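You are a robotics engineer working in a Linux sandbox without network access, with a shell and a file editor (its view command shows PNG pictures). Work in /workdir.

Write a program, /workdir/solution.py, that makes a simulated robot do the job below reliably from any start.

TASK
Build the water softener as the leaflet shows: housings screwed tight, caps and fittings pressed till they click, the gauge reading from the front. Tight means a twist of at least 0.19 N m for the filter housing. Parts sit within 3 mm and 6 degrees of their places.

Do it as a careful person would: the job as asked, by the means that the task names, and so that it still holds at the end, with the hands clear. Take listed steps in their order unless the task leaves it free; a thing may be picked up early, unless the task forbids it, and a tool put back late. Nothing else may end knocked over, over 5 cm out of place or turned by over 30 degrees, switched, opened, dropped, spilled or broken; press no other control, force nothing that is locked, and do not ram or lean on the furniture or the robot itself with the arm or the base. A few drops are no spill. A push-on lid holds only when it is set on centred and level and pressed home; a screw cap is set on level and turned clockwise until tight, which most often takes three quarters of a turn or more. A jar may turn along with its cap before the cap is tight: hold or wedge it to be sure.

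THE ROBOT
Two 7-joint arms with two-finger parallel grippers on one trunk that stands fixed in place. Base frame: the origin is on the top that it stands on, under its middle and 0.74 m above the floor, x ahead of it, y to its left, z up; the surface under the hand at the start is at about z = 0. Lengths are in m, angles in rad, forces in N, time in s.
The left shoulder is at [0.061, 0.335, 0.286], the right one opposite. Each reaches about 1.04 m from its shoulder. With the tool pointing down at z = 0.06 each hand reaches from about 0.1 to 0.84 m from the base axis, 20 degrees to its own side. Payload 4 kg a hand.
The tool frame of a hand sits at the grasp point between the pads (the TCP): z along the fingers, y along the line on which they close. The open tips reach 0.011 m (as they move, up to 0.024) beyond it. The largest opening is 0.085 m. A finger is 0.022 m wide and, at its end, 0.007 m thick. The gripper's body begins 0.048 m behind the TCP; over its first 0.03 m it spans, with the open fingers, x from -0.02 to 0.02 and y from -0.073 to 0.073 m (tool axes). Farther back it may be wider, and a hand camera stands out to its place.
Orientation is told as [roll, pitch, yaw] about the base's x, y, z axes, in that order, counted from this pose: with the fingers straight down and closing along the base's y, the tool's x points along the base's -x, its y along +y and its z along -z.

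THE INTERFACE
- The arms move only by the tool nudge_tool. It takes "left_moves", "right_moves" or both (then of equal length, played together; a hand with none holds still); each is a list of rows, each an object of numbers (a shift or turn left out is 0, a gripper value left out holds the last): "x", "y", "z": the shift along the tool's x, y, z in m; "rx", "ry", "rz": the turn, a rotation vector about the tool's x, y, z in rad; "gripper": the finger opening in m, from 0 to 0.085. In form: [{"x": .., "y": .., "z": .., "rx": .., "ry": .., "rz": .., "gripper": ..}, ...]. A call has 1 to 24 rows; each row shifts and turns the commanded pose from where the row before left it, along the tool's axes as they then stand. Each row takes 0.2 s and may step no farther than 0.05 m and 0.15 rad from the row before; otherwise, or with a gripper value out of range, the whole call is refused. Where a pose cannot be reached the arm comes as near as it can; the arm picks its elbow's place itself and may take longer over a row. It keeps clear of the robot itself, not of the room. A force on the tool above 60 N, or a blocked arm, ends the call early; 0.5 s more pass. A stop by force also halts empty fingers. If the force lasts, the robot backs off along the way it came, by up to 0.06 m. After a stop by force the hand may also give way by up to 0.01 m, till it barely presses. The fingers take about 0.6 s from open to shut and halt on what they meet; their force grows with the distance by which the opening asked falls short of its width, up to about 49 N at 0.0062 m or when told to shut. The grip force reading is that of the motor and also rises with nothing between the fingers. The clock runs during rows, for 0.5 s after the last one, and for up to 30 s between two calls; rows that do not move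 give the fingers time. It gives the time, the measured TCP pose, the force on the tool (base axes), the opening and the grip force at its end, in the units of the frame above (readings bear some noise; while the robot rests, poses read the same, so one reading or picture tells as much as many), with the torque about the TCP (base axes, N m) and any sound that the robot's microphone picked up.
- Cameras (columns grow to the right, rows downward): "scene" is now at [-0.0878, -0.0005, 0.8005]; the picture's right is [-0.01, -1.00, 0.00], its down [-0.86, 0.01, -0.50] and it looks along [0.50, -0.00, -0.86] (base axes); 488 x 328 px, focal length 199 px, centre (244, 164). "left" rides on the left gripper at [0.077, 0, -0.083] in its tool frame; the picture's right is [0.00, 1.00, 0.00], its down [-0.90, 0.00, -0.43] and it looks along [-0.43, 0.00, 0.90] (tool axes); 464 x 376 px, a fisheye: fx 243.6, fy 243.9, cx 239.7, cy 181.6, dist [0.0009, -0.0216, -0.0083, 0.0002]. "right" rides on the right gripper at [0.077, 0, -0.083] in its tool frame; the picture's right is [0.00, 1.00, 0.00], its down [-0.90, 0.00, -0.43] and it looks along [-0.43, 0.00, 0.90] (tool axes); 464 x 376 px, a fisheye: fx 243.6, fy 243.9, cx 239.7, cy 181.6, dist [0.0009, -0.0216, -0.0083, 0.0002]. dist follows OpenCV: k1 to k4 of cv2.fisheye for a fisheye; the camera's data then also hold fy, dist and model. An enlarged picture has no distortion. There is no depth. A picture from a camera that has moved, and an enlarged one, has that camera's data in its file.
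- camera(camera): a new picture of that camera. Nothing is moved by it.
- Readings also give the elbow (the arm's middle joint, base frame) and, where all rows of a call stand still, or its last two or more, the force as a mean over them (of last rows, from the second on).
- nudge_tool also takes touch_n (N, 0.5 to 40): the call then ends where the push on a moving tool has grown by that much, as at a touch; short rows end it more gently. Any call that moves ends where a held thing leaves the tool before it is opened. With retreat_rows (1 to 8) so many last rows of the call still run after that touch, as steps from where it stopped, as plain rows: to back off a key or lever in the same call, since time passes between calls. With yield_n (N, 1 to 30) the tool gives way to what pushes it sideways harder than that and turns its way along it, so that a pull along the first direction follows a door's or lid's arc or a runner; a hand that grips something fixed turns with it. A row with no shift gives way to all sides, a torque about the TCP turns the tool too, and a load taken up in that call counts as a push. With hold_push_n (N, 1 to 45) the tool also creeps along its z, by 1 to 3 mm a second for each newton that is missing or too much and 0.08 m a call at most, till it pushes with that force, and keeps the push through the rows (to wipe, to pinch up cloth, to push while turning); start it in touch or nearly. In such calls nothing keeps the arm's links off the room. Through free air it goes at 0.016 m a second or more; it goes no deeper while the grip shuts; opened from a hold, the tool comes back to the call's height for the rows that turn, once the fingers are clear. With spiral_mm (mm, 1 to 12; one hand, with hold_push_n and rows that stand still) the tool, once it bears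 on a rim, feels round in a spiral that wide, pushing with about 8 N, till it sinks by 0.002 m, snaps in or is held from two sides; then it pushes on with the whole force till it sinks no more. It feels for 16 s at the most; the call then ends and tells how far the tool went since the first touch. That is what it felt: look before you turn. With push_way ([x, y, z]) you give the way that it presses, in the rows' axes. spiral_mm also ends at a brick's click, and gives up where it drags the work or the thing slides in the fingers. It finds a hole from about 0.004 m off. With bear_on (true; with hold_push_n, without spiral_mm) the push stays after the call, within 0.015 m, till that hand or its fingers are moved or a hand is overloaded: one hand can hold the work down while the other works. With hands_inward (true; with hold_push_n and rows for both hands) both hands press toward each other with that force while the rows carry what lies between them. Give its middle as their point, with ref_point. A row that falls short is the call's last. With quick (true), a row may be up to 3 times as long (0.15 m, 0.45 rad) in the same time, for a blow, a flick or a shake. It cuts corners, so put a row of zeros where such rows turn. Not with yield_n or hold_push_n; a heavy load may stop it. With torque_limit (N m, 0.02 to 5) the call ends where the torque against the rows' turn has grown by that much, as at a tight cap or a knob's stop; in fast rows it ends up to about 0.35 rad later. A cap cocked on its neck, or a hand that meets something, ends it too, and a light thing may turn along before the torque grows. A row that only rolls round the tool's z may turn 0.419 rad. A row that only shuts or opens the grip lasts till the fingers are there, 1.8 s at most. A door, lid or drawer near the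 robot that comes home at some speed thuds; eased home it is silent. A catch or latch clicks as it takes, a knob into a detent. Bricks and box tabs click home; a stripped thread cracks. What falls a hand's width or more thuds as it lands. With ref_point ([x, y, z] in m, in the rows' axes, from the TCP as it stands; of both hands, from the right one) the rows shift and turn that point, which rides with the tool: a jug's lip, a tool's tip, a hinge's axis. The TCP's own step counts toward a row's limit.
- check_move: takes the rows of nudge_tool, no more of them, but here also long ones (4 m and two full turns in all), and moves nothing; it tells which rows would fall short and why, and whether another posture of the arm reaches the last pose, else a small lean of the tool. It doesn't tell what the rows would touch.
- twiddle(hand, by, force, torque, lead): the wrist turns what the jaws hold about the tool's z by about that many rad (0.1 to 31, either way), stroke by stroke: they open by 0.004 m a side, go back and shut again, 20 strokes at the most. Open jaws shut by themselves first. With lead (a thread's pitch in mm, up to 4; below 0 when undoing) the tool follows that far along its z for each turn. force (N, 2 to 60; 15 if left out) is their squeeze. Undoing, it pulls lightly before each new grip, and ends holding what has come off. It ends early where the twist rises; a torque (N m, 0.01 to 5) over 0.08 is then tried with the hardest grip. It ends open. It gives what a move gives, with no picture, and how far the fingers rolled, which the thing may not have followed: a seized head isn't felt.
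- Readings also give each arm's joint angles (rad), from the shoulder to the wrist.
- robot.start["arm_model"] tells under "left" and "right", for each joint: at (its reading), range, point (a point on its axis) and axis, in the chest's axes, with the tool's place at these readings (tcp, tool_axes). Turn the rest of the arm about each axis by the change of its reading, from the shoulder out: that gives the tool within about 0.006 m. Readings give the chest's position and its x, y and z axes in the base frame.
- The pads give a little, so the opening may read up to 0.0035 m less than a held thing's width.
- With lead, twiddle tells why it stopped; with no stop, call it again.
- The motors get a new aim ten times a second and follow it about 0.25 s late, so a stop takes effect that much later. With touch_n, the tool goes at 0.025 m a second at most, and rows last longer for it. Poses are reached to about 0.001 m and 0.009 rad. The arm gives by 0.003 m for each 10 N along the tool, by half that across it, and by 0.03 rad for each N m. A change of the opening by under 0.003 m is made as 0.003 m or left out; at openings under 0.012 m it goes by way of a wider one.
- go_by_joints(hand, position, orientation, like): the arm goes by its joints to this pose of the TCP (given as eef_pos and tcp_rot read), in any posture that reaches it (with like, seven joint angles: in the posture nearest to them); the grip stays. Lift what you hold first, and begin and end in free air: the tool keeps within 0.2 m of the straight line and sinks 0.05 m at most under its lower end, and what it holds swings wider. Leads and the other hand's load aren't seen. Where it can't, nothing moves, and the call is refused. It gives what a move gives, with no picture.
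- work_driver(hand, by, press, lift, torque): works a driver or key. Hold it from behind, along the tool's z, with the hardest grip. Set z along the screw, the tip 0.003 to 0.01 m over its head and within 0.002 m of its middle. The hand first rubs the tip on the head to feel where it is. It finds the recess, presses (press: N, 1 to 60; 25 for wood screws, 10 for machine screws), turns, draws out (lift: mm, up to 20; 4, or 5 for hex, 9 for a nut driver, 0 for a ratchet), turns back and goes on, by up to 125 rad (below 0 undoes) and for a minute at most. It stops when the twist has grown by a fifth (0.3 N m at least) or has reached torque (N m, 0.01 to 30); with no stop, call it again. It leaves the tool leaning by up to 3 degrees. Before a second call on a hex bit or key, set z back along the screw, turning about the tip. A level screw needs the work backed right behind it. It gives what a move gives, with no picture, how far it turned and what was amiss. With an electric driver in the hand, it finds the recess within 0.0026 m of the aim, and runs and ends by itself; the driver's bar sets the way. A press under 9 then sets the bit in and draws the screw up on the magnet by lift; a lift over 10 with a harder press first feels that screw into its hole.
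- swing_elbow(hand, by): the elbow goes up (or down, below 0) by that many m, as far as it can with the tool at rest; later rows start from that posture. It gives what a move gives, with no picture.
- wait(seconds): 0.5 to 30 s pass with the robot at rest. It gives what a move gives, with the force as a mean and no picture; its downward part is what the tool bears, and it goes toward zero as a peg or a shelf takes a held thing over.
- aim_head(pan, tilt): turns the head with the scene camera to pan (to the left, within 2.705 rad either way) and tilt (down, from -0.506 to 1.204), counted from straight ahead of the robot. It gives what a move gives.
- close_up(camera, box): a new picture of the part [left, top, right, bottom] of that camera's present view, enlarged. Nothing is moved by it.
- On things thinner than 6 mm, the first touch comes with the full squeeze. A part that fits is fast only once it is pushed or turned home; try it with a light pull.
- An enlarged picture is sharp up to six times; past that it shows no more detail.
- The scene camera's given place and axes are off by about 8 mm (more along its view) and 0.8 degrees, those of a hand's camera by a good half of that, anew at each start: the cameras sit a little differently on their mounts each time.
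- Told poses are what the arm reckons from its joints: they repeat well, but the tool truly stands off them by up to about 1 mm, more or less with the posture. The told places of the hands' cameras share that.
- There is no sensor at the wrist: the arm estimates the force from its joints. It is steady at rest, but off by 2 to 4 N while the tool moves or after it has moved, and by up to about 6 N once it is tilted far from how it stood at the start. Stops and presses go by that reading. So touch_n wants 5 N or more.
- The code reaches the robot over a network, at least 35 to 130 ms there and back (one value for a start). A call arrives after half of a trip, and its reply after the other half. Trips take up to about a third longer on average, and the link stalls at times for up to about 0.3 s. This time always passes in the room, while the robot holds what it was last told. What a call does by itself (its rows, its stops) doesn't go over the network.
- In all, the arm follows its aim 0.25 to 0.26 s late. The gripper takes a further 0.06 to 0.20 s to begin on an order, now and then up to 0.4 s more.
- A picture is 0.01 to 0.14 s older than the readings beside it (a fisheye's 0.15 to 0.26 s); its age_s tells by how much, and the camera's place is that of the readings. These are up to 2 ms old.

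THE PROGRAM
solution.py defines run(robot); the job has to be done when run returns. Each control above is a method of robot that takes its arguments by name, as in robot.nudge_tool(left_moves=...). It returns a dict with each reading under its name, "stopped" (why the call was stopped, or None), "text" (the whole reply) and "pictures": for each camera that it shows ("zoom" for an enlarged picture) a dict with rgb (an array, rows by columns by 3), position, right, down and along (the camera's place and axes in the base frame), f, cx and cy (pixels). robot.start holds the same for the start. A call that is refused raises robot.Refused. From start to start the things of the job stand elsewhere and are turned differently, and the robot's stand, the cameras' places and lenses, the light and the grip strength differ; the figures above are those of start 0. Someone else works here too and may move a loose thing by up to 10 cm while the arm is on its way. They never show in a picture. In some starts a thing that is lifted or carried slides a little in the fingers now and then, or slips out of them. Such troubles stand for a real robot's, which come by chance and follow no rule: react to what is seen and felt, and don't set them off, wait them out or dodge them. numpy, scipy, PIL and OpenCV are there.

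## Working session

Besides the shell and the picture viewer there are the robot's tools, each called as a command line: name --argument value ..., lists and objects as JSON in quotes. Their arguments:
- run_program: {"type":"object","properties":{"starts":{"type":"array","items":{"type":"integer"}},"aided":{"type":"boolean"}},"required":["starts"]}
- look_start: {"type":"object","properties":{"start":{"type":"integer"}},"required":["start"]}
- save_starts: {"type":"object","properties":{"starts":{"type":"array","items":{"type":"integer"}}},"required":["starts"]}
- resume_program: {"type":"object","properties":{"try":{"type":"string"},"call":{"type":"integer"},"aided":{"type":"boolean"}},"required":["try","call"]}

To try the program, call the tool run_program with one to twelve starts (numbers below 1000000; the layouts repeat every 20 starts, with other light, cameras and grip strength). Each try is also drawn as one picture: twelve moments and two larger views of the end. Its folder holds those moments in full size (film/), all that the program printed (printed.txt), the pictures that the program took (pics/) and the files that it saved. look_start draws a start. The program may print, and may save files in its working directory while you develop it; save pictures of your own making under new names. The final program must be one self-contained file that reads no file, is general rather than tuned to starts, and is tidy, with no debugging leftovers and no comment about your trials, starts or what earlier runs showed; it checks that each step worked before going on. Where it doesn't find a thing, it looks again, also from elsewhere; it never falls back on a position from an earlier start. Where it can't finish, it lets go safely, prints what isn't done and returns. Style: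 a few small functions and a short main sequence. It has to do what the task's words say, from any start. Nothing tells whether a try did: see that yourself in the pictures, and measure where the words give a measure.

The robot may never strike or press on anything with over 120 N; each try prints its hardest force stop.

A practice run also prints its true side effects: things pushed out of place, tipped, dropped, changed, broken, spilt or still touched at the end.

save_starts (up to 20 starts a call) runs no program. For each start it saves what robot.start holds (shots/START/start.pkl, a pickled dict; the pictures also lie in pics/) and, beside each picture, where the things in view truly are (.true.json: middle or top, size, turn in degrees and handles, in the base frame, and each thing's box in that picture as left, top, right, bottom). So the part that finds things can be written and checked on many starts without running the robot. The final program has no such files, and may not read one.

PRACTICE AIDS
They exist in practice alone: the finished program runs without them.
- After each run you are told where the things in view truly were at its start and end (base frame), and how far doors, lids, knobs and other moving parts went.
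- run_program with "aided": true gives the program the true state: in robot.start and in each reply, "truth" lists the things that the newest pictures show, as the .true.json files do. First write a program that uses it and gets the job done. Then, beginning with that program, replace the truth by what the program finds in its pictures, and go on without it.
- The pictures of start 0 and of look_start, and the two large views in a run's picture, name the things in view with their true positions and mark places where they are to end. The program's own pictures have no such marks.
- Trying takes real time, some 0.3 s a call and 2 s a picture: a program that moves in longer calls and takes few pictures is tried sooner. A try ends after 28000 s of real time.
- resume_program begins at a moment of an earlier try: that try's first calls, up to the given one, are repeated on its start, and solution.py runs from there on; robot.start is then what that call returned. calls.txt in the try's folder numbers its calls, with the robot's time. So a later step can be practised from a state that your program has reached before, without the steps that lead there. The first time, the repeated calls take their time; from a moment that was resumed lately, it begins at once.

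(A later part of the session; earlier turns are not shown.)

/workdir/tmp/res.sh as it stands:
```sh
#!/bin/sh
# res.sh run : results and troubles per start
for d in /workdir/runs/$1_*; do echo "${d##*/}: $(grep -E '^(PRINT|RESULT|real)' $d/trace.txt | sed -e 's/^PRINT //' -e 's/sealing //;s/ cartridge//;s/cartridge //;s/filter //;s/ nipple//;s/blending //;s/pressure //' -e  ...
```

run_program --starts '[70,71,72,73,74,76,77,78,79,63,66,75]'

```text
start 70: the program ran to its end; ended at 1239 s after 611 calls; force stops 0; side effects: none; picture: runs/033_start70/film.png
truly, at the start (base frame, m): softener base middle [0.366, 0.121, 0.043], turned -43.0 degrees; sealing ring middle [0.315, 0.365, 0.009], turned -90.0 degrees; sediment cartridge middle [0.445, 0.365, 0.041], turned -90.0 degrees; sealing ring middle [0.315, 0.44, 0.009], turned -90.0 degrees; resin cartridge middle [0.445, 0.44, 0.041], turned -90.0 degrees; sealing ring middle [0.315, 0.515, 0.009], turned -90.0 degrees; carbon cartridge middle [0.445, 0.515, 0.041], turned -90.0 degrees; cartridge cap middle [0.377, 0.365, 0.011], turned -90.0 degrees; filter housing middle [0.425, -0.195, 0.06], turned -83.0 degrees; cartridge cap middle [0.377, 0.44, 0.011], turned -90.0 degrees; filter housing middle [0.447, -0.285, 0.06], turned -83.0 degrees; cartridge cap middle [0.377, 0.515, 0.011], turned -90.0 degrees; filter housing middle [0.523, -0.208, 0.06], turned -83.0 degrees; inlet nipple middle [0.175, -0.14, 0.009], turned -146.0 degrees; outlet nipple middle [0.217, -0.072, 0.009], turned 11.0 degrees; pressure gauge middle [0.349, -0.306, 0.015], turned -83.0 degrees
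truly, at the end (base frame, m): softener base middle [0.366, 0.121, 0.043], turned -43.0 degrees; sediment cartridge middle [0.319, 0.202, 0.092], turned -134.0 degrees; resin cartridge middle [0.385, 0.141, 0.092], turned -149.0 degrees; sealing ring middle [0.451, 0.08, 0.051], turned -178.0 degrees; carbon cartridge middle [0.451, 0.08, 0.092], turned -103.0 degrees; cartridge cap middle [0.319, 0.202, 0.128], turned -104.0 degrees; filter housing middle [0.319, 0.203, 0.09], turned -81.0 degrees; cartridge cap middle [0.385, 0.141, 0.128], turned -133.0 degrees; filter housing middle [0.451, 0.08, 0.09], turned -35.0 degrees; cartridge cap middle [0.451, 0.08, 0.128], turned 152.0 degrees; filter housing middle [0.385, 0.141, 0.09], turned -3.0 degrees; inlet nipple middle [0.252, 0.168, 0.056], turned -118.0 degrees; outlet nipple middle [0.42, 0.011, 0.056], turned 108.0 degrees; pressure gauge middle [0.307, 0.117, 0.045], turned -44.0 degrees; blending knob middle [0.365, 0.062, 0.044], turned -82.0 degrees; leaflet middle [0.635, 0.1, 0.133], turned -90.0 degrees
The water softener is built.

start 71: the program ran to its end; ended at 1402 s after 725 calls; force stops 0; side effects: none; picture: runs/033_start71/film.png
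truly, at the start (base frame, m): softener base middle [0.407, 0.151, 0.043], turned -138.0 degrees; sealing ring middle [0.552, 0.389, 0.009], turned -135.0 degrees; sediment cartridge middle [0.643, 0.297, 0.041], turned -135.0 degrees; sealing ring middle [0.605, 0.442, 0.009], turned -135.0 degrees; resin cartridge middle [0.697, 0.35, 0.041], turned -135.0 degrees; sealing ring middle [0.658, 0.495, 0.009], turned -135.0 degrees; carbon cartridge middle [0.75, 0.403, 0.041], turned -135.0 degrees; cartridge cap middle [0.595, 0.345, 0.011], turned -135.0 degrees; filter housing middle [0.22, -0.079, 0.06], turned -126.0 degrees; cartridge cap middle [0.648, 0.398, 0.011], turned -135.0 degrees; filter housing middle [0.175, -0.159, 0.06], turned -126.0 degrees; cartridge cap middle [0.701, 0.451, 0.011], turned -135.0 degrees; filter housing middle [0.283, -0.155, 0.06], turned -126.0 degrees; inlet nipple middle [0.11, 0.108, 0.009], turned -150.0 degrees; outlet nipple middle [0.187, 0.145, 0.009], turned -84.0 degrees; pressure gauge middle [0.089, -0.107, 0.015], turned -126.0 degrees
truly, at the end (base frame, m): softener base middle [0.407, 0.152, 0.043], turned -139.0 degrees; sediment cartridge middle [0.493, 0.191, 0.092], turned -169.0 degrees; resin cartridge middle [0.426, 0.131, 0.092], turned 161.0 degrees; carbon cartridge middle [0.358, 0.072, 0.092], turned 101.0 degrees; cartridge cap middle [0.493, 0.191, 0.128], turned -169.0 degrees; filter housing middle [0.493, 0.19, 0.09], turned -51.0 degrees; cartridge cap middle [0.426, 0.131, 0.128], turned -169.0 degrees; filter housing middle [0.358, 0.072, 0.09], turned -175.0 degrees; cartridge cap middle [0.358, 0.072, 0.128], turned 176.0 degrees; filter housing middle [0.426, 0.131, 0.09],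 turned -132.0 degrees; inlet nipple middle [0.465, 0.26, 0.056], turned -93.0 degrees; outlet nipple middle [0.292, 0.109, 0.056], turned 102.0 degrees; pressure gauge middle [0.409, 0.211, 0.045], turned -141.0 degrees; blending knob middle [0.349, 0.158, 0.044], turned -54.0 degrees; leaflet middle [0.59, -0.025, 0.133], turned -135.0 degrees; parts tray middle [0.682, 0.364, 0.006], turned -135.0 degrees
The water softener is built.

start 72: the program ran to its end; ended at 1616 s after 795 calls; force stops 0; side effects: none; picture: runs/033_start72/film.png
truly, at the start (base frame, m): softener base middle [0.178, 0.063, 0.043], turned -99.0 degrees; sealing ring middle [0.165, 0.315, 0.009], turned -90.0 degrees; sediment cartridge middle [0.295, 0.315, 0.041], turned -90.0 degrees; sealing ring middle [0.165, 0.39, 0.009], turned -90.0 degrees; resin cartridge middle [0.295, 0.39, 0.041], turned -90.0 degrees; sealing ring middle [0.165, 0.465, 0.009], turned -90.0 degrees; carbon cartridge middle [0.295, 0.465, 0.041], turned -90.0 degrees; cartridge cap middle [0.227, 0.315, 0.011], turned -90.0 degrees; filter housing middle [0.269, -0.243, 0.06], turned -88.0 degrees; cartridge cap middle [0.227, 0.39, 0.011], turned -90.0 degrees; filter housing middle [0.282, -0.334, 0.06], turned -88.0 degrees; cartridge cap middle [0.227, 0.465, 0.011], turned -90.0 degrees; filter housing middle [0.365, -0.264, 0.06], turned -88.0 degrees; inlet nipple middle [0.114, -0.123, 0.009], turned 59.0 degrees; outlet nipple middle [0.026, -0.184, 0.009], turned -127.0 degrees; pressure gauge middle [0.183, -0.346, 0.015], turned -88.0 degrees
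truly, at the end (base frame, m): softener base middle [0.179, 0.063, 0.043], turned -99.0 degrees; sediment cartridge middle [0.221, 0.147, 0.092], turned -85.0 degrees; resin cartridge middle [0.206, 0.059, 0.092], turned -83.0 degrees; carbon cartridge middle [0.192, -0.03, 0.092], turned 95.0 degrees; cartridge cap middle [0.221, 0.147, 0.128], turned -85.0 degrees; filter housing middle [0.221, 0.147, 0.09], turned -51.0 degrees; cartridge cap middle [0.206, 0.059, 0.128], turned -69.0 degrees; filter housing middle [0.192, -0.031, 0.09], turned -66.0 degrees; cartridge cap middle [0.192, -0.03, 0.128], turned -69.0 degrees; filter housing middle [0.206, 0.058, 0.09], turned 9.0 degrees; inlet nipple middle [0.154, 0.183, 0.056], turned -161.0 degrees; outlet nipple middle [0.118, -0.044, 0.056], turned -83.0 degrees; pressure gauge middle [0.143, 0.109, 0.045], turned -99.0 degrees; blending knob middle [0.13, 0.03, 0.044], turned -22.0 degrees; leaflet middle [0.485, 0.05, 0.133], turned -90.0 degrees; parts tray middle [0.275, 0.39, 0.006], turned -90.0 degrees
The water softener is built.

start 73: the program ran to its end; ended at 1246 s after 610 calls; force stops 0; side effects: none; picture: runs/033_start73/film.png
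truly, at the start (base frame, m): softener base middle [0.372, 0.075, 0.043], turned 142.0 degrees; sealing ring middle [0.315, 0.365, 0.009], turned -90.0 degrees; sediment cartridge middle [0.445, 0.365, 0.041], turned -90.0 degrees; sealing ring middle [0.315, 0.44, 0.009], turned -90.0 degrees; resin cartridge middle [0.445, 0.44, 0.041], turned -90.0 degrees; sealing ring middle [0.315, 0.515, 0.009], turned -90.0 degrees; carbon cartridge middle [0.445, 0.515, 0.041], turned -90.0 degrees; cartridge cap middle [0.377, 0.365, 0.011], turned -90.0 degrees; filter housing middle [0.426, -0.202, 0.06], turned -92.0 degrees; cartridge cap middle [0.377, 0.44, 0.011], turned -90.0 degrees; filter housing middle [0.433, -0.295, 0.06], turned -92.0 degrees; cartridge cap middle [0.377, 0.515, 0.011], turned -90.0 degrees; filter housing middle [0.52, -0.231, 0.06], turned -92.0 degrees; inlet nipple middle [0.222, -0.119, 0.009], turned 92.0 degrees; outlet nipple middle [0.175, -0.068, 0.009], turned -89.0 degrees; pressure gauge middle [0.332, -0.299, 0.015], turned -92.0 degrees
truly, at the end (base frame, m): softener base middle [0.372, 0.076, 0.043], turned 142.0 degrees; sediment cartridge middle [0.426, -0.002, 0.092], turned -173.0 degrees; sealing ring middle [0.354, 0.053, 0.051], turned 172.0 degrees; resin cartridge middle [0.354, 0.054, 0.092], turned 156.0 degrees; carbon cartridge middle [0.283, 0.108, 0.092], turned 142.0 degrees; cartridge cap middle [0.426, -0.002, 0.128], turned -173.0 degrees; filter housing middle [0.425, -0.001, 0.09], turned -100.0 degrees; cartridge cap middle [0.354, 0.054, 0.128], turned -158.0 degrees; filter housing middle [0.283, 0.109, 0.09], turned -23.0 degrees; cartridge cap middle [0.283, 0.108, 0.128], turned 127.0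 degrees; filter housing middle [0.354, 0.054, 0.09], turned -85.0 degrees; inlet nipple middle [0.489, 0.039, 0.056], turned -130.0 degrees; outlet nipple middle [0.307, 0.181, 0.056], turned 68.0 degrees; pressure gauge middle [0.43, 0.085, 0.045], turned 143.0 degrees; blending knob middle [0.366, 0.135, 0.044], turned -28.0 degrees; leaflet middle [0.635, 0.1, 0.133], turned -90.0 degrees
The water softener is built.

start 74: the program ran to its end; ended at 1271 s after 635 calls; force stops 0; side effects: none; picture: runs/033_start74/film.png
truly, at the start (base frame, m): softener base middle [0.414, -0.154, 0.043], turned -24.0 degrees; sealing ring middle [0.177, -0.014, 0.009], turned -45.0 degrees; sediment cartridge middle [0.269, 0.078, 0.041], turned -45.0 degrees; sealing ring middle [0.124, 0.039, 0.009], turned -45.0 degrees; resin cartridge middle [0.216, 0.131, 0.041], turned -45.0 degrees; sealing ring middle [0.071, 0.092, 0.009], turned -45.0 degrees; carbon cartridge middle [0.163, 0.184, 0.041], turned -45.0 degrees; cartridge cap middle [0.221, 0.03, 0.011], turned -45.0 degrees; filter housing middle [0.685, -0.308, 0.06], turned -56.0 degrees; cartridge cap middle [0.168, 0.083, 0.011], turned -45.0 degrees; filter housing middle [0.744, -0.379, 0.06], turned -56.0 degrees; cartridge cap middle [0.115, 0.136, 0.011], turned -45.0 degrees; filter housing middle [0.778, -0.276, 0.06], turned -56.0 degrees; inlet nipple middle [0.397, -0.428, 0.009], turned 157.0 degrees; outlet nipple middle [0.52, -0.457, 0.009], turned 135.0 degrees; pressure gauge middle [0.666, -0.441, 0.015], turned -56.0 degrees
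truly, at the end (base frame, m): softener base middle [0.415, -0.152, 0.043], turned -24.0 degrees; sealing ring middle [0.344, -0.091, 0.051], turned -53.0 degrees; sediment cartridge middle [0.343, -0.091, 0.092], turned -68.0 degrees; sealing ring middle [0.426, -0.127, 0.051], turned -116.0 degrees; resin cartridge middle [0.426, -0.126, 0.092], turned -129.0 degrees; sealing ring middle [0.509, -0.163, 0.051], turned -39.0 degrees; carbon cartridge middle [0.508, -0.162, 0.092], turned 51.0 degrees; cartridge cap middle [0.343, -0.091, 0.128], turned -8.0 degrees; filter housing middle [0.343, -0.091, 0.09], turned -64.0 degrees; cartridge cap middle [0.426, -0.126, 0.128], turned -9.0 degrees; filter housing middle [0.508, -0.162, 0.09], turned -64.0 degrees; cartridge cap middle [0.508, -0.162, 0.128], turned 52.0 degrees; filter housing middle [0.426, -0.127, 0.09], turned 28.0 degrees; inlet nipple middle [0.292, -0.146, 0.056], turned 156.0 degrees; outlet nipple middle [0.503, -0.238, 0.056], turned 173.0 degrees; pressure gauge middle [0.361, -0.176, 0.045], turned -24.0 degrees
The water softener is built.

start 76: the program ran to its end; ended at 1342 s after 628 calls; force stops 0; side effects: none; picture: runs/033_start76/film.png
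truly, at the start (base frame, m): softener base middle [0.387, -0.191, 0.043], turned -55.0 degrees; sealing ring middle [0.177, -0.014, 0.009], turned -45.0 degrees; sediment cartridge middle [0.269, 0.078, 0.041], turned -45.0 degrees; sealing ring middle [0.124, 0.039, 0.009], turned -45.0 degrees; resin cartridge middle [0.216, 0.131, 0.041], turned -45.0 degrees; sealing ring middle [0.071, 0.092, 0.009], turned -45.0 degrees; carbon cartridge middle [0.163, 0.184, 0.041], turned -45.0 degrees; cartridge cap middle [0.221, 0.03, 0.011], turned -45.0 degrees; filter housing middle [0.672, -0.343, 0.06], turned -55.0 degrees; cartridge cap middle [0.168, 0.083, 0.011], turned -45.0 degrees; filter housing middle [0.733, -0.413, 0.06], turned -55.0 degrees; cartridge cap middle [0.115, 0.136, 0.011], turned -45.0 degrees; filter housing middle [0.765, -0.309, 0.06], turned -55.0 degrees; inlet nipple middle [0.377, -0.39, 0.009], turned 126.0 degrees; outlet nipple middle [0.479, -0.368, 0.009], turned -147.0 degrees; pressure gauge middle [0.655, -0.476, 0.015], turned -55.0 degrees
truly, at the end (base frame, m): softener base middle [0.388, -0.19, 0.043], turned -55.0 degrees; sealing ring middle [0.359, -0.101, 0.051], turned -59.0 degrees; sediment cartridge middle [0.359, -0.101, 0.092], turned -89.0 degrees; sealing ring middle [0.411, -0.174, 0.051], turned -140.0 degrees; resin cartridge middle [0.411, -0.174, 0.092], turned -86.0 degrees; sealing ring middle [0.463, -0.248, 0.051], turned -40.0 degrees; carbon cartridge middle [0.462, -0.248, 0.092], turned -101.0 degrees; cartridge cap middle [0.359, -0.101, 0.128], turned -55.0 degrees; filter housing middle [0.359, -0.1, 0.09], turned -49.0 degrees; cartridge cap middle [0.411, -0.174, 0.128], turned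 -56.0 degrees; filter housing middle [0.462, -0.248, 0.09], turned -95.0 degrees; cartridge cap middle [0.462, -0.248, 0.128], turned -86.0 degrees; filter housing middle [0.411, -0.174, 0.09], turned -80.0 degrees; inlet nipple middle [0.287, -0.12, 0.056], turned -102.0 degrees; outlet nipple middle [0.418, -0.309, 0.056], turned 140.0 degrees; pressure gauge middle [0.33, -0.182, 0.045], turned -57.0 degrees
The water softener is built.

start 77: the program ran to its end; ended at 1218 s after 608 calls; force stops 0; side effects: none; picture: runs/033_start77/film.png
truly, at the start (base frame, m): softener base middle [0.366, 0.145, 0.043], turned -38.0 degrees; sealing ring middle [0.315, 0.365, 0.009], turned -90.0 degrees; sediment cartridge middle [0.445, 0.365, 0.041], turned -90.0 degrees; sealing ring middle [0.315, 0.44, 0.009], turned -90.0 degrees; resin cartridge middle [0.445, 0.44, 0.041], turned -90.0 degrees; sealing ring middle [0.315, 0.515, 0.009], turned -90.0 degrees; carbon cartridge middle [0.445, 0.515, 0.041], turned -90.0 degrees; cartridge cap middle [0.377, 0.365, 0.011], turned -90.0 degrees; filter housing middle [0.433, -0.211, 0.06], turned -94.0 degrees; cartridge cap middle [0.377, 0.44, 0.011], turned -90.0 degrees; filter housing middle [0.437, -0.304, 0.06], turned -94.0 degrees; cartridge cap middle [0.377, 0.515, 0.011], turned -90.0 degrees; filter housing middle [0.526, -0.243, 0.06], turned -94.0 degrees; inlet nipple middle [0.206, -0.048, 0.009], turned -2.0 degrees; outlet nipple middle [0.215, -0.16, 0.009], turned -116.0 degrees; pressure gauge middle [0.336, -0.304, 0.015], turned -94.0 degrees
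truly, at the end (base frame, m): softener base middle [0.366, 0.146, 0.043], turned -38.0 degrees; sediment cartridge middle [0.312, 0.224, 0.092], turned -128.0 degrees; resin cartridge middle [0.383, 0.168, 0.092], turned -134.0 degrees; sealing ring middle [0.455, 0.112, 0.051], turned 141.0 degrees; carbon cartridge middle [0.455, 0.113, 0.092], turned -128.0 degrees; cartridge cap middle [0.312, 0.224, 0.128], turned -98.0 degrees; filter housing middle [0.313, 0.224, 0.09], turned -72.0 degrees; cartridge cap middle [0.383, 0.168, 0.128], turned -113.0 degrees; filter housing middle [0.454, 0.112, 0.09], turned -87.0 degrees; cartridge cap middle [0.455, 0.113, 0.128], turned -98.0 degrees; filter housing middle [0.384, 0.168, 0.09], turned -85.0 degrees; inlet nipple middle [0.249, 0.183, 0.056], turned 127.0 degrees; outlet nipple middle [0.43, 0.041, 0.056], turned 65.0 degrees; pressure gauge middle [0.308, 0.137, 0.045], turned -37.0 degrees; blending knob middle [0.371, 0.088, 0.044], turned -107.0 degrees; parts tray middle [0.425, 0.44, 0.006], turned -90.0 degrees
The water softener is built.

start 78: the program ran to its end; ended at 1249 s after 598 calls; force stops 0; side effects: none; picture: runs/033_start78/film.png
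truly, at the start (base frame, m): softener base middle [0.403, -0.147, 0.043], turned -32.0 degrees; sealing ring middle [0.177, -0.014, 0.009], turned -45.0 degrees; sediment cartridge middle [0.269, 0.078, 0.041], turned -45.0 degrees; sealing ring middle [0.124, 0.039, 0.009], turned -45.0 degrees; resin cartridge middle [0.216, 0.131, 0.041], turned -45.0 degrees; sealing ring middle [0.071, 0.092, 0.009], turned -45.0 degrees; carbon cartridge middle [0.163, 0.184, 0.041], turned -45.0 degrees; cartridge cap middle [0.221, 0.03, 0.011], turned -45.0 degrees; filter housing middle [0.626, -0.322, 0.06], turned -45.0 degrees; cartridge cap middle [0.168, 0.083, 0.011], turned -45.0 degrees; filter housing middle [0.698, -0.38, 0.06], turned -45.0 degrees; cartridge cap middle [0.115, 0.136, 0.011], turned -45.0 degrees; filter housing middle [0.711, -0.272, 0.06], turned -45.0 degrees; inlet nipple middle [0.43, -0.389, 0.009], turned -19.0 degrees; outlet nipple middle [0.506, -0.481, 0.009], turned 83.0 degrees; pressure gauge middle [0.633, -0.456, 0.015], turned -45.0 degrees
truly, at the end (base frame, m): softener base middle [0.403, -0.146, 0.043], turned -32.0 degrees; sealing ring middle [0.342, -0.074, 0.051], turned -92.0 degrees; sediment cartridge middle [0.342, -0.075, 0.092], turned -77.0 degrees; sealing ring middle [0.418, -0.122, 0.051], turned -122.0 degrees; resin cartridge middle [0.418, -0.123, 0.092], turned -47.0 degrees; sealing ring middle [0.494, -0.171, 0.051], turned -47.0 degrees; carbon cartridge middle [0.494, -0.171, 0.092], turned -77.0 degrees; cartridge cap middle [0.342, -0.075, 0.128], turned -93.0 degrees; filter housing middle [0.342, -0.075, 0.09], turned 5.0 degrees; cartridge cap middle [0.418, -0.123, 0.128], turned -123.0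 degrees; filter housing middle [0.494, -0.171, 0.09], turned -2.0 degrees; cartridge cap middle [0.494, -0.171, 0.128], turned -167.0 degrees; filter housing middle [0.418, -0.123, 0.09], turned 31.0 degrees; inlet nipple middle [0.283, -0.121, 0.056], turned -47.0 degrees; outlet nipple middle [0.478, -0.244, 0.056], turned -63.0 degrees; pressure gauge middle [0.347, -0.161, 0.045], turned -32.0 degrees
The water softener is built.

start 79: the program ran to its end; ended at 1257 s after 599 calls; force stops 0; side effects: none; picture: runs/033_start79/film.png
truly, at the start (base frame, m): softener base middle [0.209, 0.064, 0.043], turned -95.0 degrees; sealing ring middle [0.214, 0.317, 0.009], turned -90.0 degrees; sediment cartridge middle [0.344, 0.318, 0.041], turned -90.0 degrees; sealing ring middle [0.213, 0.392, 0.009], turned -90.0 degrees; resin cartridge middle [0.343, 0.393, 0.041], turned -90.0 degrees; sealing ring middle [0.213, 0.467, 0.009], turned -90.0 degrees; carbon cartridge middle [0.343, 0.468, 0.041], turned -90.0 degrees; cartridge cap middle [0.276, 0.318, 0.011], turned -90.0 degrees; filter housing middle [0.315, -0.22, 0.06], turned -90.0 degrees; cartridge cap middle [0.275, 0.393, 0.011], turned -90.0 degrees; filter housing middle [0.325, -0.312, 0.06], turned -90.0 degrees; cartridge cap middle [0.275, 0.468, 0.011], turned -90.0 degrees; filter housing middle [0.41, -0.245, 0.06], turned -90.0 degrees; inlet nipple middle [0.091, -0.08, 0.009], turned 102.0 degrees; outlet nipple middle [0.203, -0.243, 0.013], turned 124.0 degrees; pressure gauge middle [0.225, -0.32, 0.015], turned -90.0 degrees
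truly, at the end (base frame, m): softener base middle [0.209, 0.064, 0.043], turned -95.0 degrees; sediment cartridge middle [0.245, 0.151, 0.092], turned -169.0 degrees; resin cartridge middle [0.237, 0.061, 0.092], turned -169.0 degrees; sealing ring middle [0.23, -0.028, 0.051], turned -94.0 degrees; carbon cartridge middle [0.23, -0.028, 0.092], turned 100.0 degrees; cartridge cap middle [0.245, 0.151, 0.128], turned -80.0 degrees; filter housing middle [0.245, 0.151, 0.09], turned -63.0 degrees; filter housing middle [0.23, -0.028, 0.09], turned -33.0 degrees; cartridge cap middle [0.23, -0.028, 0.128], turned -79.0 degrees; filter housing middle [0.237, 0.061, 0.09], turned 11.0 degrees; inlet nipple middle [0.176, 0.182, 0.056], turned 102.0 degrees; outlet nipple middle [0.157, -0.047, 0.056], turned 38.0 degrees; pressure gauge middle [0.17, 0.107, 0.045], turned -95.0 degrees; blending knob middle [0.163, 0.027, 0.044], turned 84.0 degrees; tea towel middle [0.134, -0.8, 0.012], its own corners [[-0.009, -0.661, 0.001], [0.009, -0.904, 0.001], [0.262, -0.928, 0.001], [0.259, -0.695, 0.001]], 48% lying open; leaflet middle [0.535, 0.05, 0.133], turned -90.0 degrees
The water softener is built.

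start 63: the program ran to its end; ended at 1382 s after 682 calls; force stops 0; side effects: none; picture: runs/033_start63/film.png
truly, at the start (base frame, m): softener base middle [0.444, 0.158, 0.043], turned 48.0 degrees; sealing ring middle [0.552, 0.389, 0.009], turned -135.0 degrees; sediment cartridge middle [0.643, 0.297, 0.041], turned -135.0 degrees; sealing ring middle [0.605, 0.442, 0.009], turned -135.0 degrees; resin cartridge middle [0.697, 0.35, 0.041], turned -135.0 degrees; sealing ring middle [0.658, 0.495, 0.009], turned -135.0 degrees; carbon cartridge middle [0.75, 0.403, 0.041], turned -135.0 degrees; cartridge cap middle [0.595, 0.345, 0.011], turned -135.0 degrees; filter housing middle [0.224, -0.099, 0.06], turned -133.0 degrees; cartridge cap middle [0.648, 0.398, 0.011], turned -135.0 degrees; filter housing middle [0.169, -0.173, 0.06], turned -133.0 degrees; cartridge cap middle [0.701, 0.451, 0.011], turned -135.0 degrees; filter housing middle [0.277, -0.182, 0.06], turned -133.0 degrees; inlet nipple middle [0.185, 0.216, 0.009], turned -100.0 degrees; outlet nipple middle [0.108, -0.033, 0.013], turned 48.0 degrees; pressure gauge middle [0.09, -0.111, 0.015], turned -133.0 degrees
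truly, at the end (base frame, m): softener base middle [0.445, 0.158, 0.043], turned 48.0 degrees; sealing ring middle [0.363, 0.109, 0.051], turned 168.0 degrees; sediment cartridge middle [0.363, 0.11, 0.092], turned -163.0 degrees; resin cartridge middle [0.424, 0.176, 0.092], turned -163.0 degrees; carbon cartridge middle [0.485, 0.242, 0.092], turned -163.0 degrees; cartridge cap middle [0.363, 0.11, 0.128], turned -148.0 degrees; filter housing middle [0.363, 0.11, 0.09], turned -130.0 degrees; cartridge cap middle [0.424, 0.176, 0.128], turned -133.0 degrees; filter housing middle [0.485, 0.243, 0.09], turned -9.0 degrees; cartridge cap middle [0.485, 0.242, 0.128], turned -163.0 degrees; filter housing middle [0.424, 0.177, 0.09], turned -56.0 degrees; inlet nipple middle [0.399, 0.044, 0.056], turned 80.0 degrees; outlet nipple middle [0.554, 0.213, 0.056], turned -104.0 degrees; pressure gauge middle [0.45, 0.099, 0.045], turned 48.0 degrees; blending knob middle [0.504, 0.158, 0.044], turned 108.0 degrees; leaflet middle [0.572, -0.038, 0.133], turned -136.0 degrees
The water softener is built.

start 66: the program ran to its end; ended at 1325 s after 663 calls; force stops 0; side effects: none; picture: runs/033_start66/film.png
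truly, at the start (base frame, m): softener base middle [0.228, 0.036, 0.043], turned -114.0 degrees; sealing ring middle [0.215, 0.265, 0.009], turned -90.0 degrees; sediment cartridge middle [0.345, 0.265, 0.041], turned -90.0 degrees; sealing ring middle [0.215, 0.34, 0.009], turned -90.0 degrees; resin cartridge middle [0.345, 0.34, 0.041], turned -90.0 degrees; sealing ring middle [0.215, 0.415, 0.009], turned -90.0 degrees; carbon cartridge middle [0.345, 0.415, 0.041], turned -90.0 degrees; cartridge cap middle [0.277, 0.265, 0.011], turned -90.0 degrees; filter housing middle [0.311, -0.3, 0.06], turned -90.0 degrees; cartridge cap middle [0.277, 0.34, 0.011], turned -90.0 degrees; filter housing middle [0.321, -0.392, 0.06], turned -90.0 degrees; cartridge cap middle [0.277, 0.415, 0.011], turned -90.0 degrees; filter housing middle [0.406, -0.325, 0.06], turned -90.0 degrees; inlet nipple middle [0.129, -0.218, 0.009], turned -174.0 degrees; outlet nipple middle [0.186, -0.271, 0.013], turned 69.0 degrees; pressure gauge middle [0.221, -0.4, 0.015], turned -90.0 degrees
truly, at the end (base frame, m): softener base middle [0.227, 0.036, 0.043], turned -114.0 degrees; sediment cartridge middle [0.289, 0.107, 0.092], turned -144.0 degrees; sealing ring middle [0.253, 0.025, 0.051], turned -38.0 degrees; resin cartridge middle [0.253, 0.025, 0.092], turned -159.0 degrees; sealing ring middle [0.218, -0.057, 0.051], turned -114.0 degrees; carbon cartridge middle [0.217, -0.057, 0.092], turned 172.0 degrees; cartridge cap middle [0.289, 0.107, 0.128], turned -84.0 degrees; filter housing middle [0.289, 0.108, 0.09], turned -76.0 degrees; cartridge cap middle [0.253, 0.025, 0.128], turned -83.0 degrees; filter housing middle [0.217, -0.057, 0.09], turned -82.0 degrees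; cartridge cap middle [0.217, -0.057, 0.128], turned -83.0 degrees; filter housing middle [0.253, 0.025, 0.09], turned -7.0 degrees; inlet nipple middle [0.234, 0.159, 0.056], turned -24.0 degrees; outlet nipple middle [0.142, -0.052, 0.056], turned 50.0 degrees; pressure gauge middle [0.204, 0.09, 0.045], turned -113.0 degrees; blending knob middle [0.172, 0.017, 0.044], turned 51.0 degrees
The water softener is built.

start 75: the program ran to its end; ended at 1440 s after 731 calls; force stops 0; side effects: none; picture: runs/033_start75/film.png
truly, at the start (base frame, m): softener base middle [0.209, 0.033, 0.043], turned -112.0 degrees; sealing ring middle [0.165, 0.315, 0.009], turned -90.0 degrees; sediment cartridge middle [0.295, 0.315, 0.041], turned -90.0 degrees; sealing ring middle [0.165, 0.39, 0.009], turned -90.0 degrees; resin cartridge middle [0.295, 0.39, 0.041], turned -90.0 degrees; sealing ring middle [0.165, 0.465, 0.009], turned -90.0 degrees; carbon cartridge middle [0.295, 0.465, 0.041], turned -90.0 degrees; cartridge cap middle [0.227, 0.315, 0.011], turned -90.0 degrees; filter housing middle [0.265, -0.22, 0.06], turned -90.0 degrees; cartridge cap middle [0.227, 0.39, 0.011], turned -90.0 degrees; filter housing middle [0.275, -0.312, 0.06], turned -90.0 degrees; cartridge cap middle [0.227, 0.465, 0.011], turned -90.0 degrees; filter housing middle [0.36, -0.245, 0.06], turned -90.0 degrees; inlet nipple middle [0.048, -0.241, 0.009], turned -38.0 degrees; outlet nipple middle [0.199, -0.222, 0.013], turned 28.0 degrees; pressure gauge middle [0.175, -0.32, 0.015], turned -90.0 degrees
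truly, at the end (base frame, m): softener base middle [0.209, 0.033, 0.043], turned -112.0 degrees; sediment cartridge middle [0.269, 0.106, 0.092], turned -82.0 degrees; resin cartridge middle [0.235, 0.022, 0.092], turned -97.0 degrees; carbon cartridge middle [0.2, -0.061, 0.092], turned 83.0 degrees; cartridge cap middle [0.269, 0.106, 0.128], turned -82.0 degrees; filter housing middle [0.269, 0.105, 0.09], turned -36.0 degrees; cartridge cap middle [0.235, 0.022, 0.128], turned -82.0 degrees; filter housing middle [0.201, -0.061, 0.09], turned -37.0 degrees; cartridge cap middle [0.2, -0.061, 0.128], turned -67.0 degrees; filter housing middle [0.235, 0.022, 0.09], turned -3.0 degrees; inlet nipple middle [0.213, 0.155, 0.056], turned -98.0 degrees; outlet nipple middle [0.125, -0.057, 0.056], turned -82.0 degrees; pressure gauge middle [0.185, 0.086, 0.045], turned -112.0 degrees; blending knob middle [0.154, 0.012, 0.044], turned -7.0 degrees; leaflet middle [0.485, 0.05, 0.133], turned -90.0 degrees; parts tray middle [0.275, 0.39, 0.006], turned -90.0 degrees
The water softener is built.
```

```bash
cd /workdir && cp -r src src_033 && tmp/res.sh 033; for d in runs/033_*; do echo -n "$(grep -c "snap" $d/trace.txt)/$(grep -c 'torque asked' $d/trace.txt) "; done
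```

```text
033_start63: ring: gone;2 outlet: noclose;BUILT;real 3030 cpu 177;
033_start66: outlet: blocked;BUILT;real 2927 cpu 186;
033_start70: BUILT;real 2885 cpu 151;
033_start71: housing: SLIP;BUILT;real 3019 cpu 166;
033_start72: BUILT;real 3194 cpu 188;
033_start73: BUILT;real 2780 cpu 150;
033_start74: ring: gone;BUILT;real 2848 cpu 166;
033_start75: housing: regrasp;BUILT;real 3005 cpu 177;
033_start76: ring: gone;BUILT;real 3054 cpu 154;
033_start77: BUILT;real 2879 cpu 158;
033_start78: BUILT;real 2757 cpu 164;
033_start79: BUILT;real 2760 cpu 157;
7/3 7/3 7/3 7/3 7/3 7/3 7/3 7/3 7/3 7/3 7/3 7/3 
```

View /workdir/runs/033_start72/film.png

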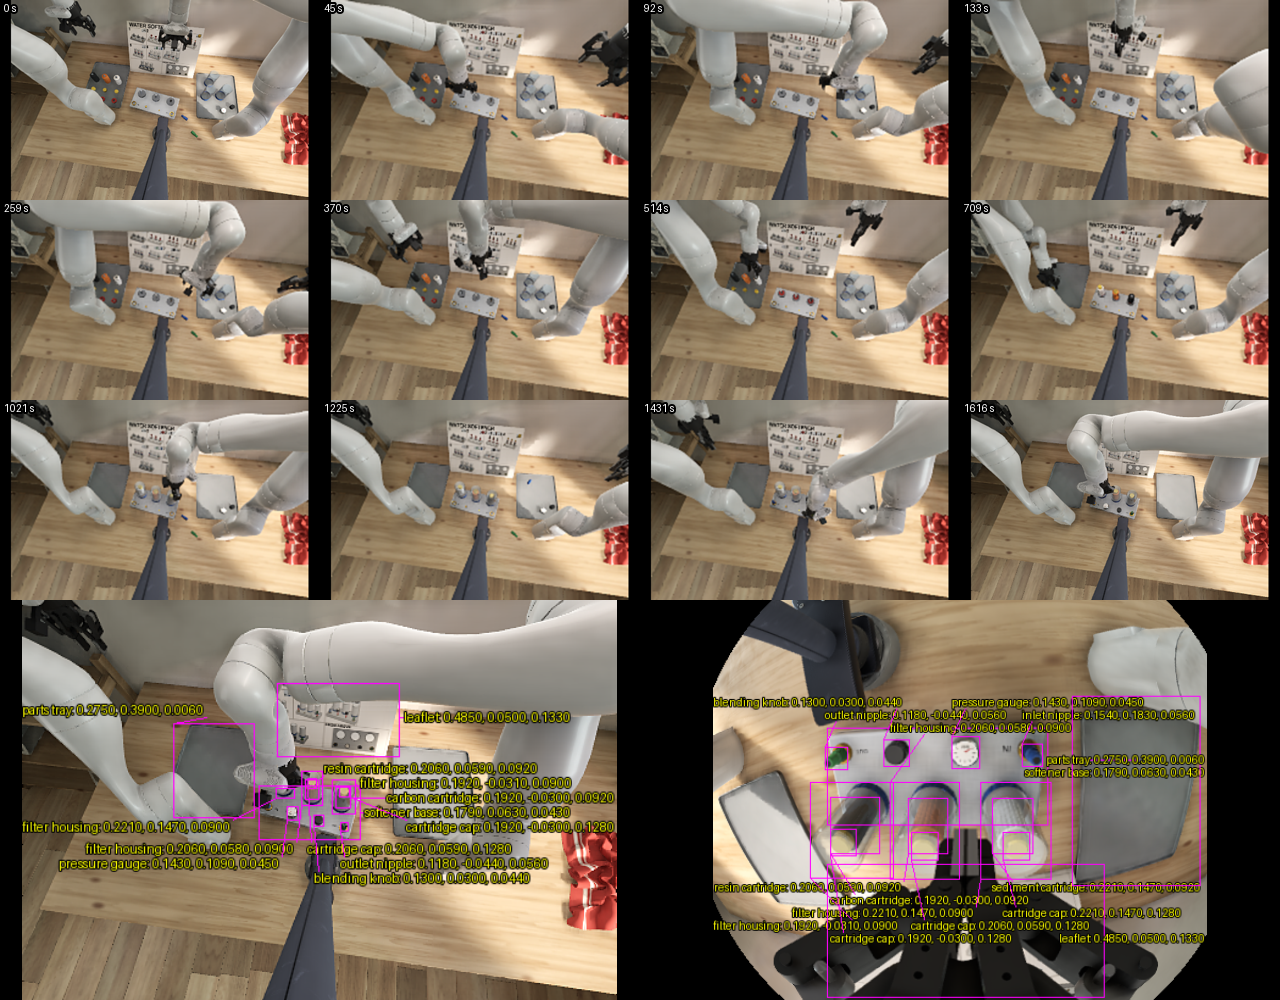

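```bash
cd /workdir && cat src/x_drop.py; grep -H "left the tool" runs/02[48]*/trace.txt runs/03*/trace.txt | sed -e 's/runs.//; s/.trace.txt//; s/{.off[^}]*}//; s/STOP.*tool//' | awk '{print $1,$2,$4,$7,$15,$16,$17,$18,$19,$20,$21,$22}' | cut -c1-140
```

```text
def let_fall(arms,table,plan,rng):
    arm=plan.arm; thing=arm.held[0]
    goal=raised(plan.goal@np.linalg.inv(arm.held[1]),thing.kind.entry+0.03); start=arm.aim
    f=rng.uniform(0.1,0.95); p=start[:3,3]*(1-f)+goal[:3,3]*f
    for axes in (start[:3,:3],goal[:3,:3]):
        mid=frame(p,axes)
        if arm.solve(mid[None])[1][0]>0: break
    while mid[2,3]<0.3 and table.clearance(*arm.body(arm.solve(mid[None])[0],0.07,arm.load()),thing).min()<0.02: mid=raised(mid,0.01)
    travel(arm,table,mid)
    d=(goal[:3,3]-start[:3,3])*(1,1,0); d=d/np.linalg.norm(d)*0.018
    rows=arm.rows(frame(d)@arm.aim,0.007); rows[0]['gripper']=min(arm.width+0.008,0.085)
    at=Thing(thing.kind,arm.pose@arm.held[1]).middle; held,arm.held=arm.held,None
    arm.nudge(rows+[{}]*4); arm.aim=arm.pose; arm.held=held
    note('DROP',thing.kind.name,at); return at
ODDS={RING:.15,SEDIMENT:.45,RESIN:.4,CARBON:.4,CAP:.4,HOUSING:.35,INLET:.25,OUTLET:.25,KNOB:.5,GAUGE:.5}; DUE=[]; _place=place
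def place(arms,table,plan):
    if DUE:
        rng=DUE.pop(); let_fall(arms,table,plan,rng); plan.arm.look(); t=[t for t in TRUTH if t['name']==plan.arm.held[0].kind.name and t['tilt']>3]
        note('FELL',[(x['centre'],x['tilt']) for x in t]); raise Trouble('let fall')
    _place(arms,table,plan)
def _run(robot):
    arms,table=[Arm(robot,'left'),Arm(robot,'right')],Table(); arms[0].other,arms[1].other=arms[::-1]
    survey(robot,arms,table); rng=np.random.default_rng(int(table.base[0,3]*1e5)); failed=[]
    for kind,seat in STEPS:
        if seat[:2] in failed: continue
        DUE[:]=[rng]*int(rng.random()<ODDS[kind]); dropped=bool(DUE); n=robot.n
        try:
            thing=fit_part(arms,table,kind,seat)
            if kind is GAUGE: true_up_gauge(arms,table,thing)
            if dropped: note('RESULT ok',kind.name,robot.n-n)
        except Trouble as e:
            note('RESULT FAIL',kind.name,robot.n-n,dropped); print(e); failed.append(seat[:2])
            with suppress(Trouble): recover(arms,table)
024_start6:454 836.0 swing<travel<go<recover 0.2494] w 0.0508 0.1 {'heard': 'thud'}   
031_start43:122 269.3 swing<travel<insert<place 0.0789] w 0.0281 0.0     
031_start43:499 1039.8 swing<travel<insert<place 0.0949] w 0.0073 0.1     
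031_start51:391 733.6 swing<travel<insert<place 0.1988] w 0.0511 0.0 {'heard': 'thud'}   
031_start55:419 773.5 swing<travel<insert<place 0.1781] w 0.0516 0.0     
031_start58:216 388.7 slide<rise<pick<bring 0.0973] w 0.028 0.7     
033_start71:381 607.4 slide<travel<insert<place 0.1576] w 0.0513 0.0     
```

```bash
cd /workdir && ./build.sh && cat src/x_drop.py >> solution.py && python -c "import ast;ast.parse(open('solution.py').read())"
```

```text
(no output)
```

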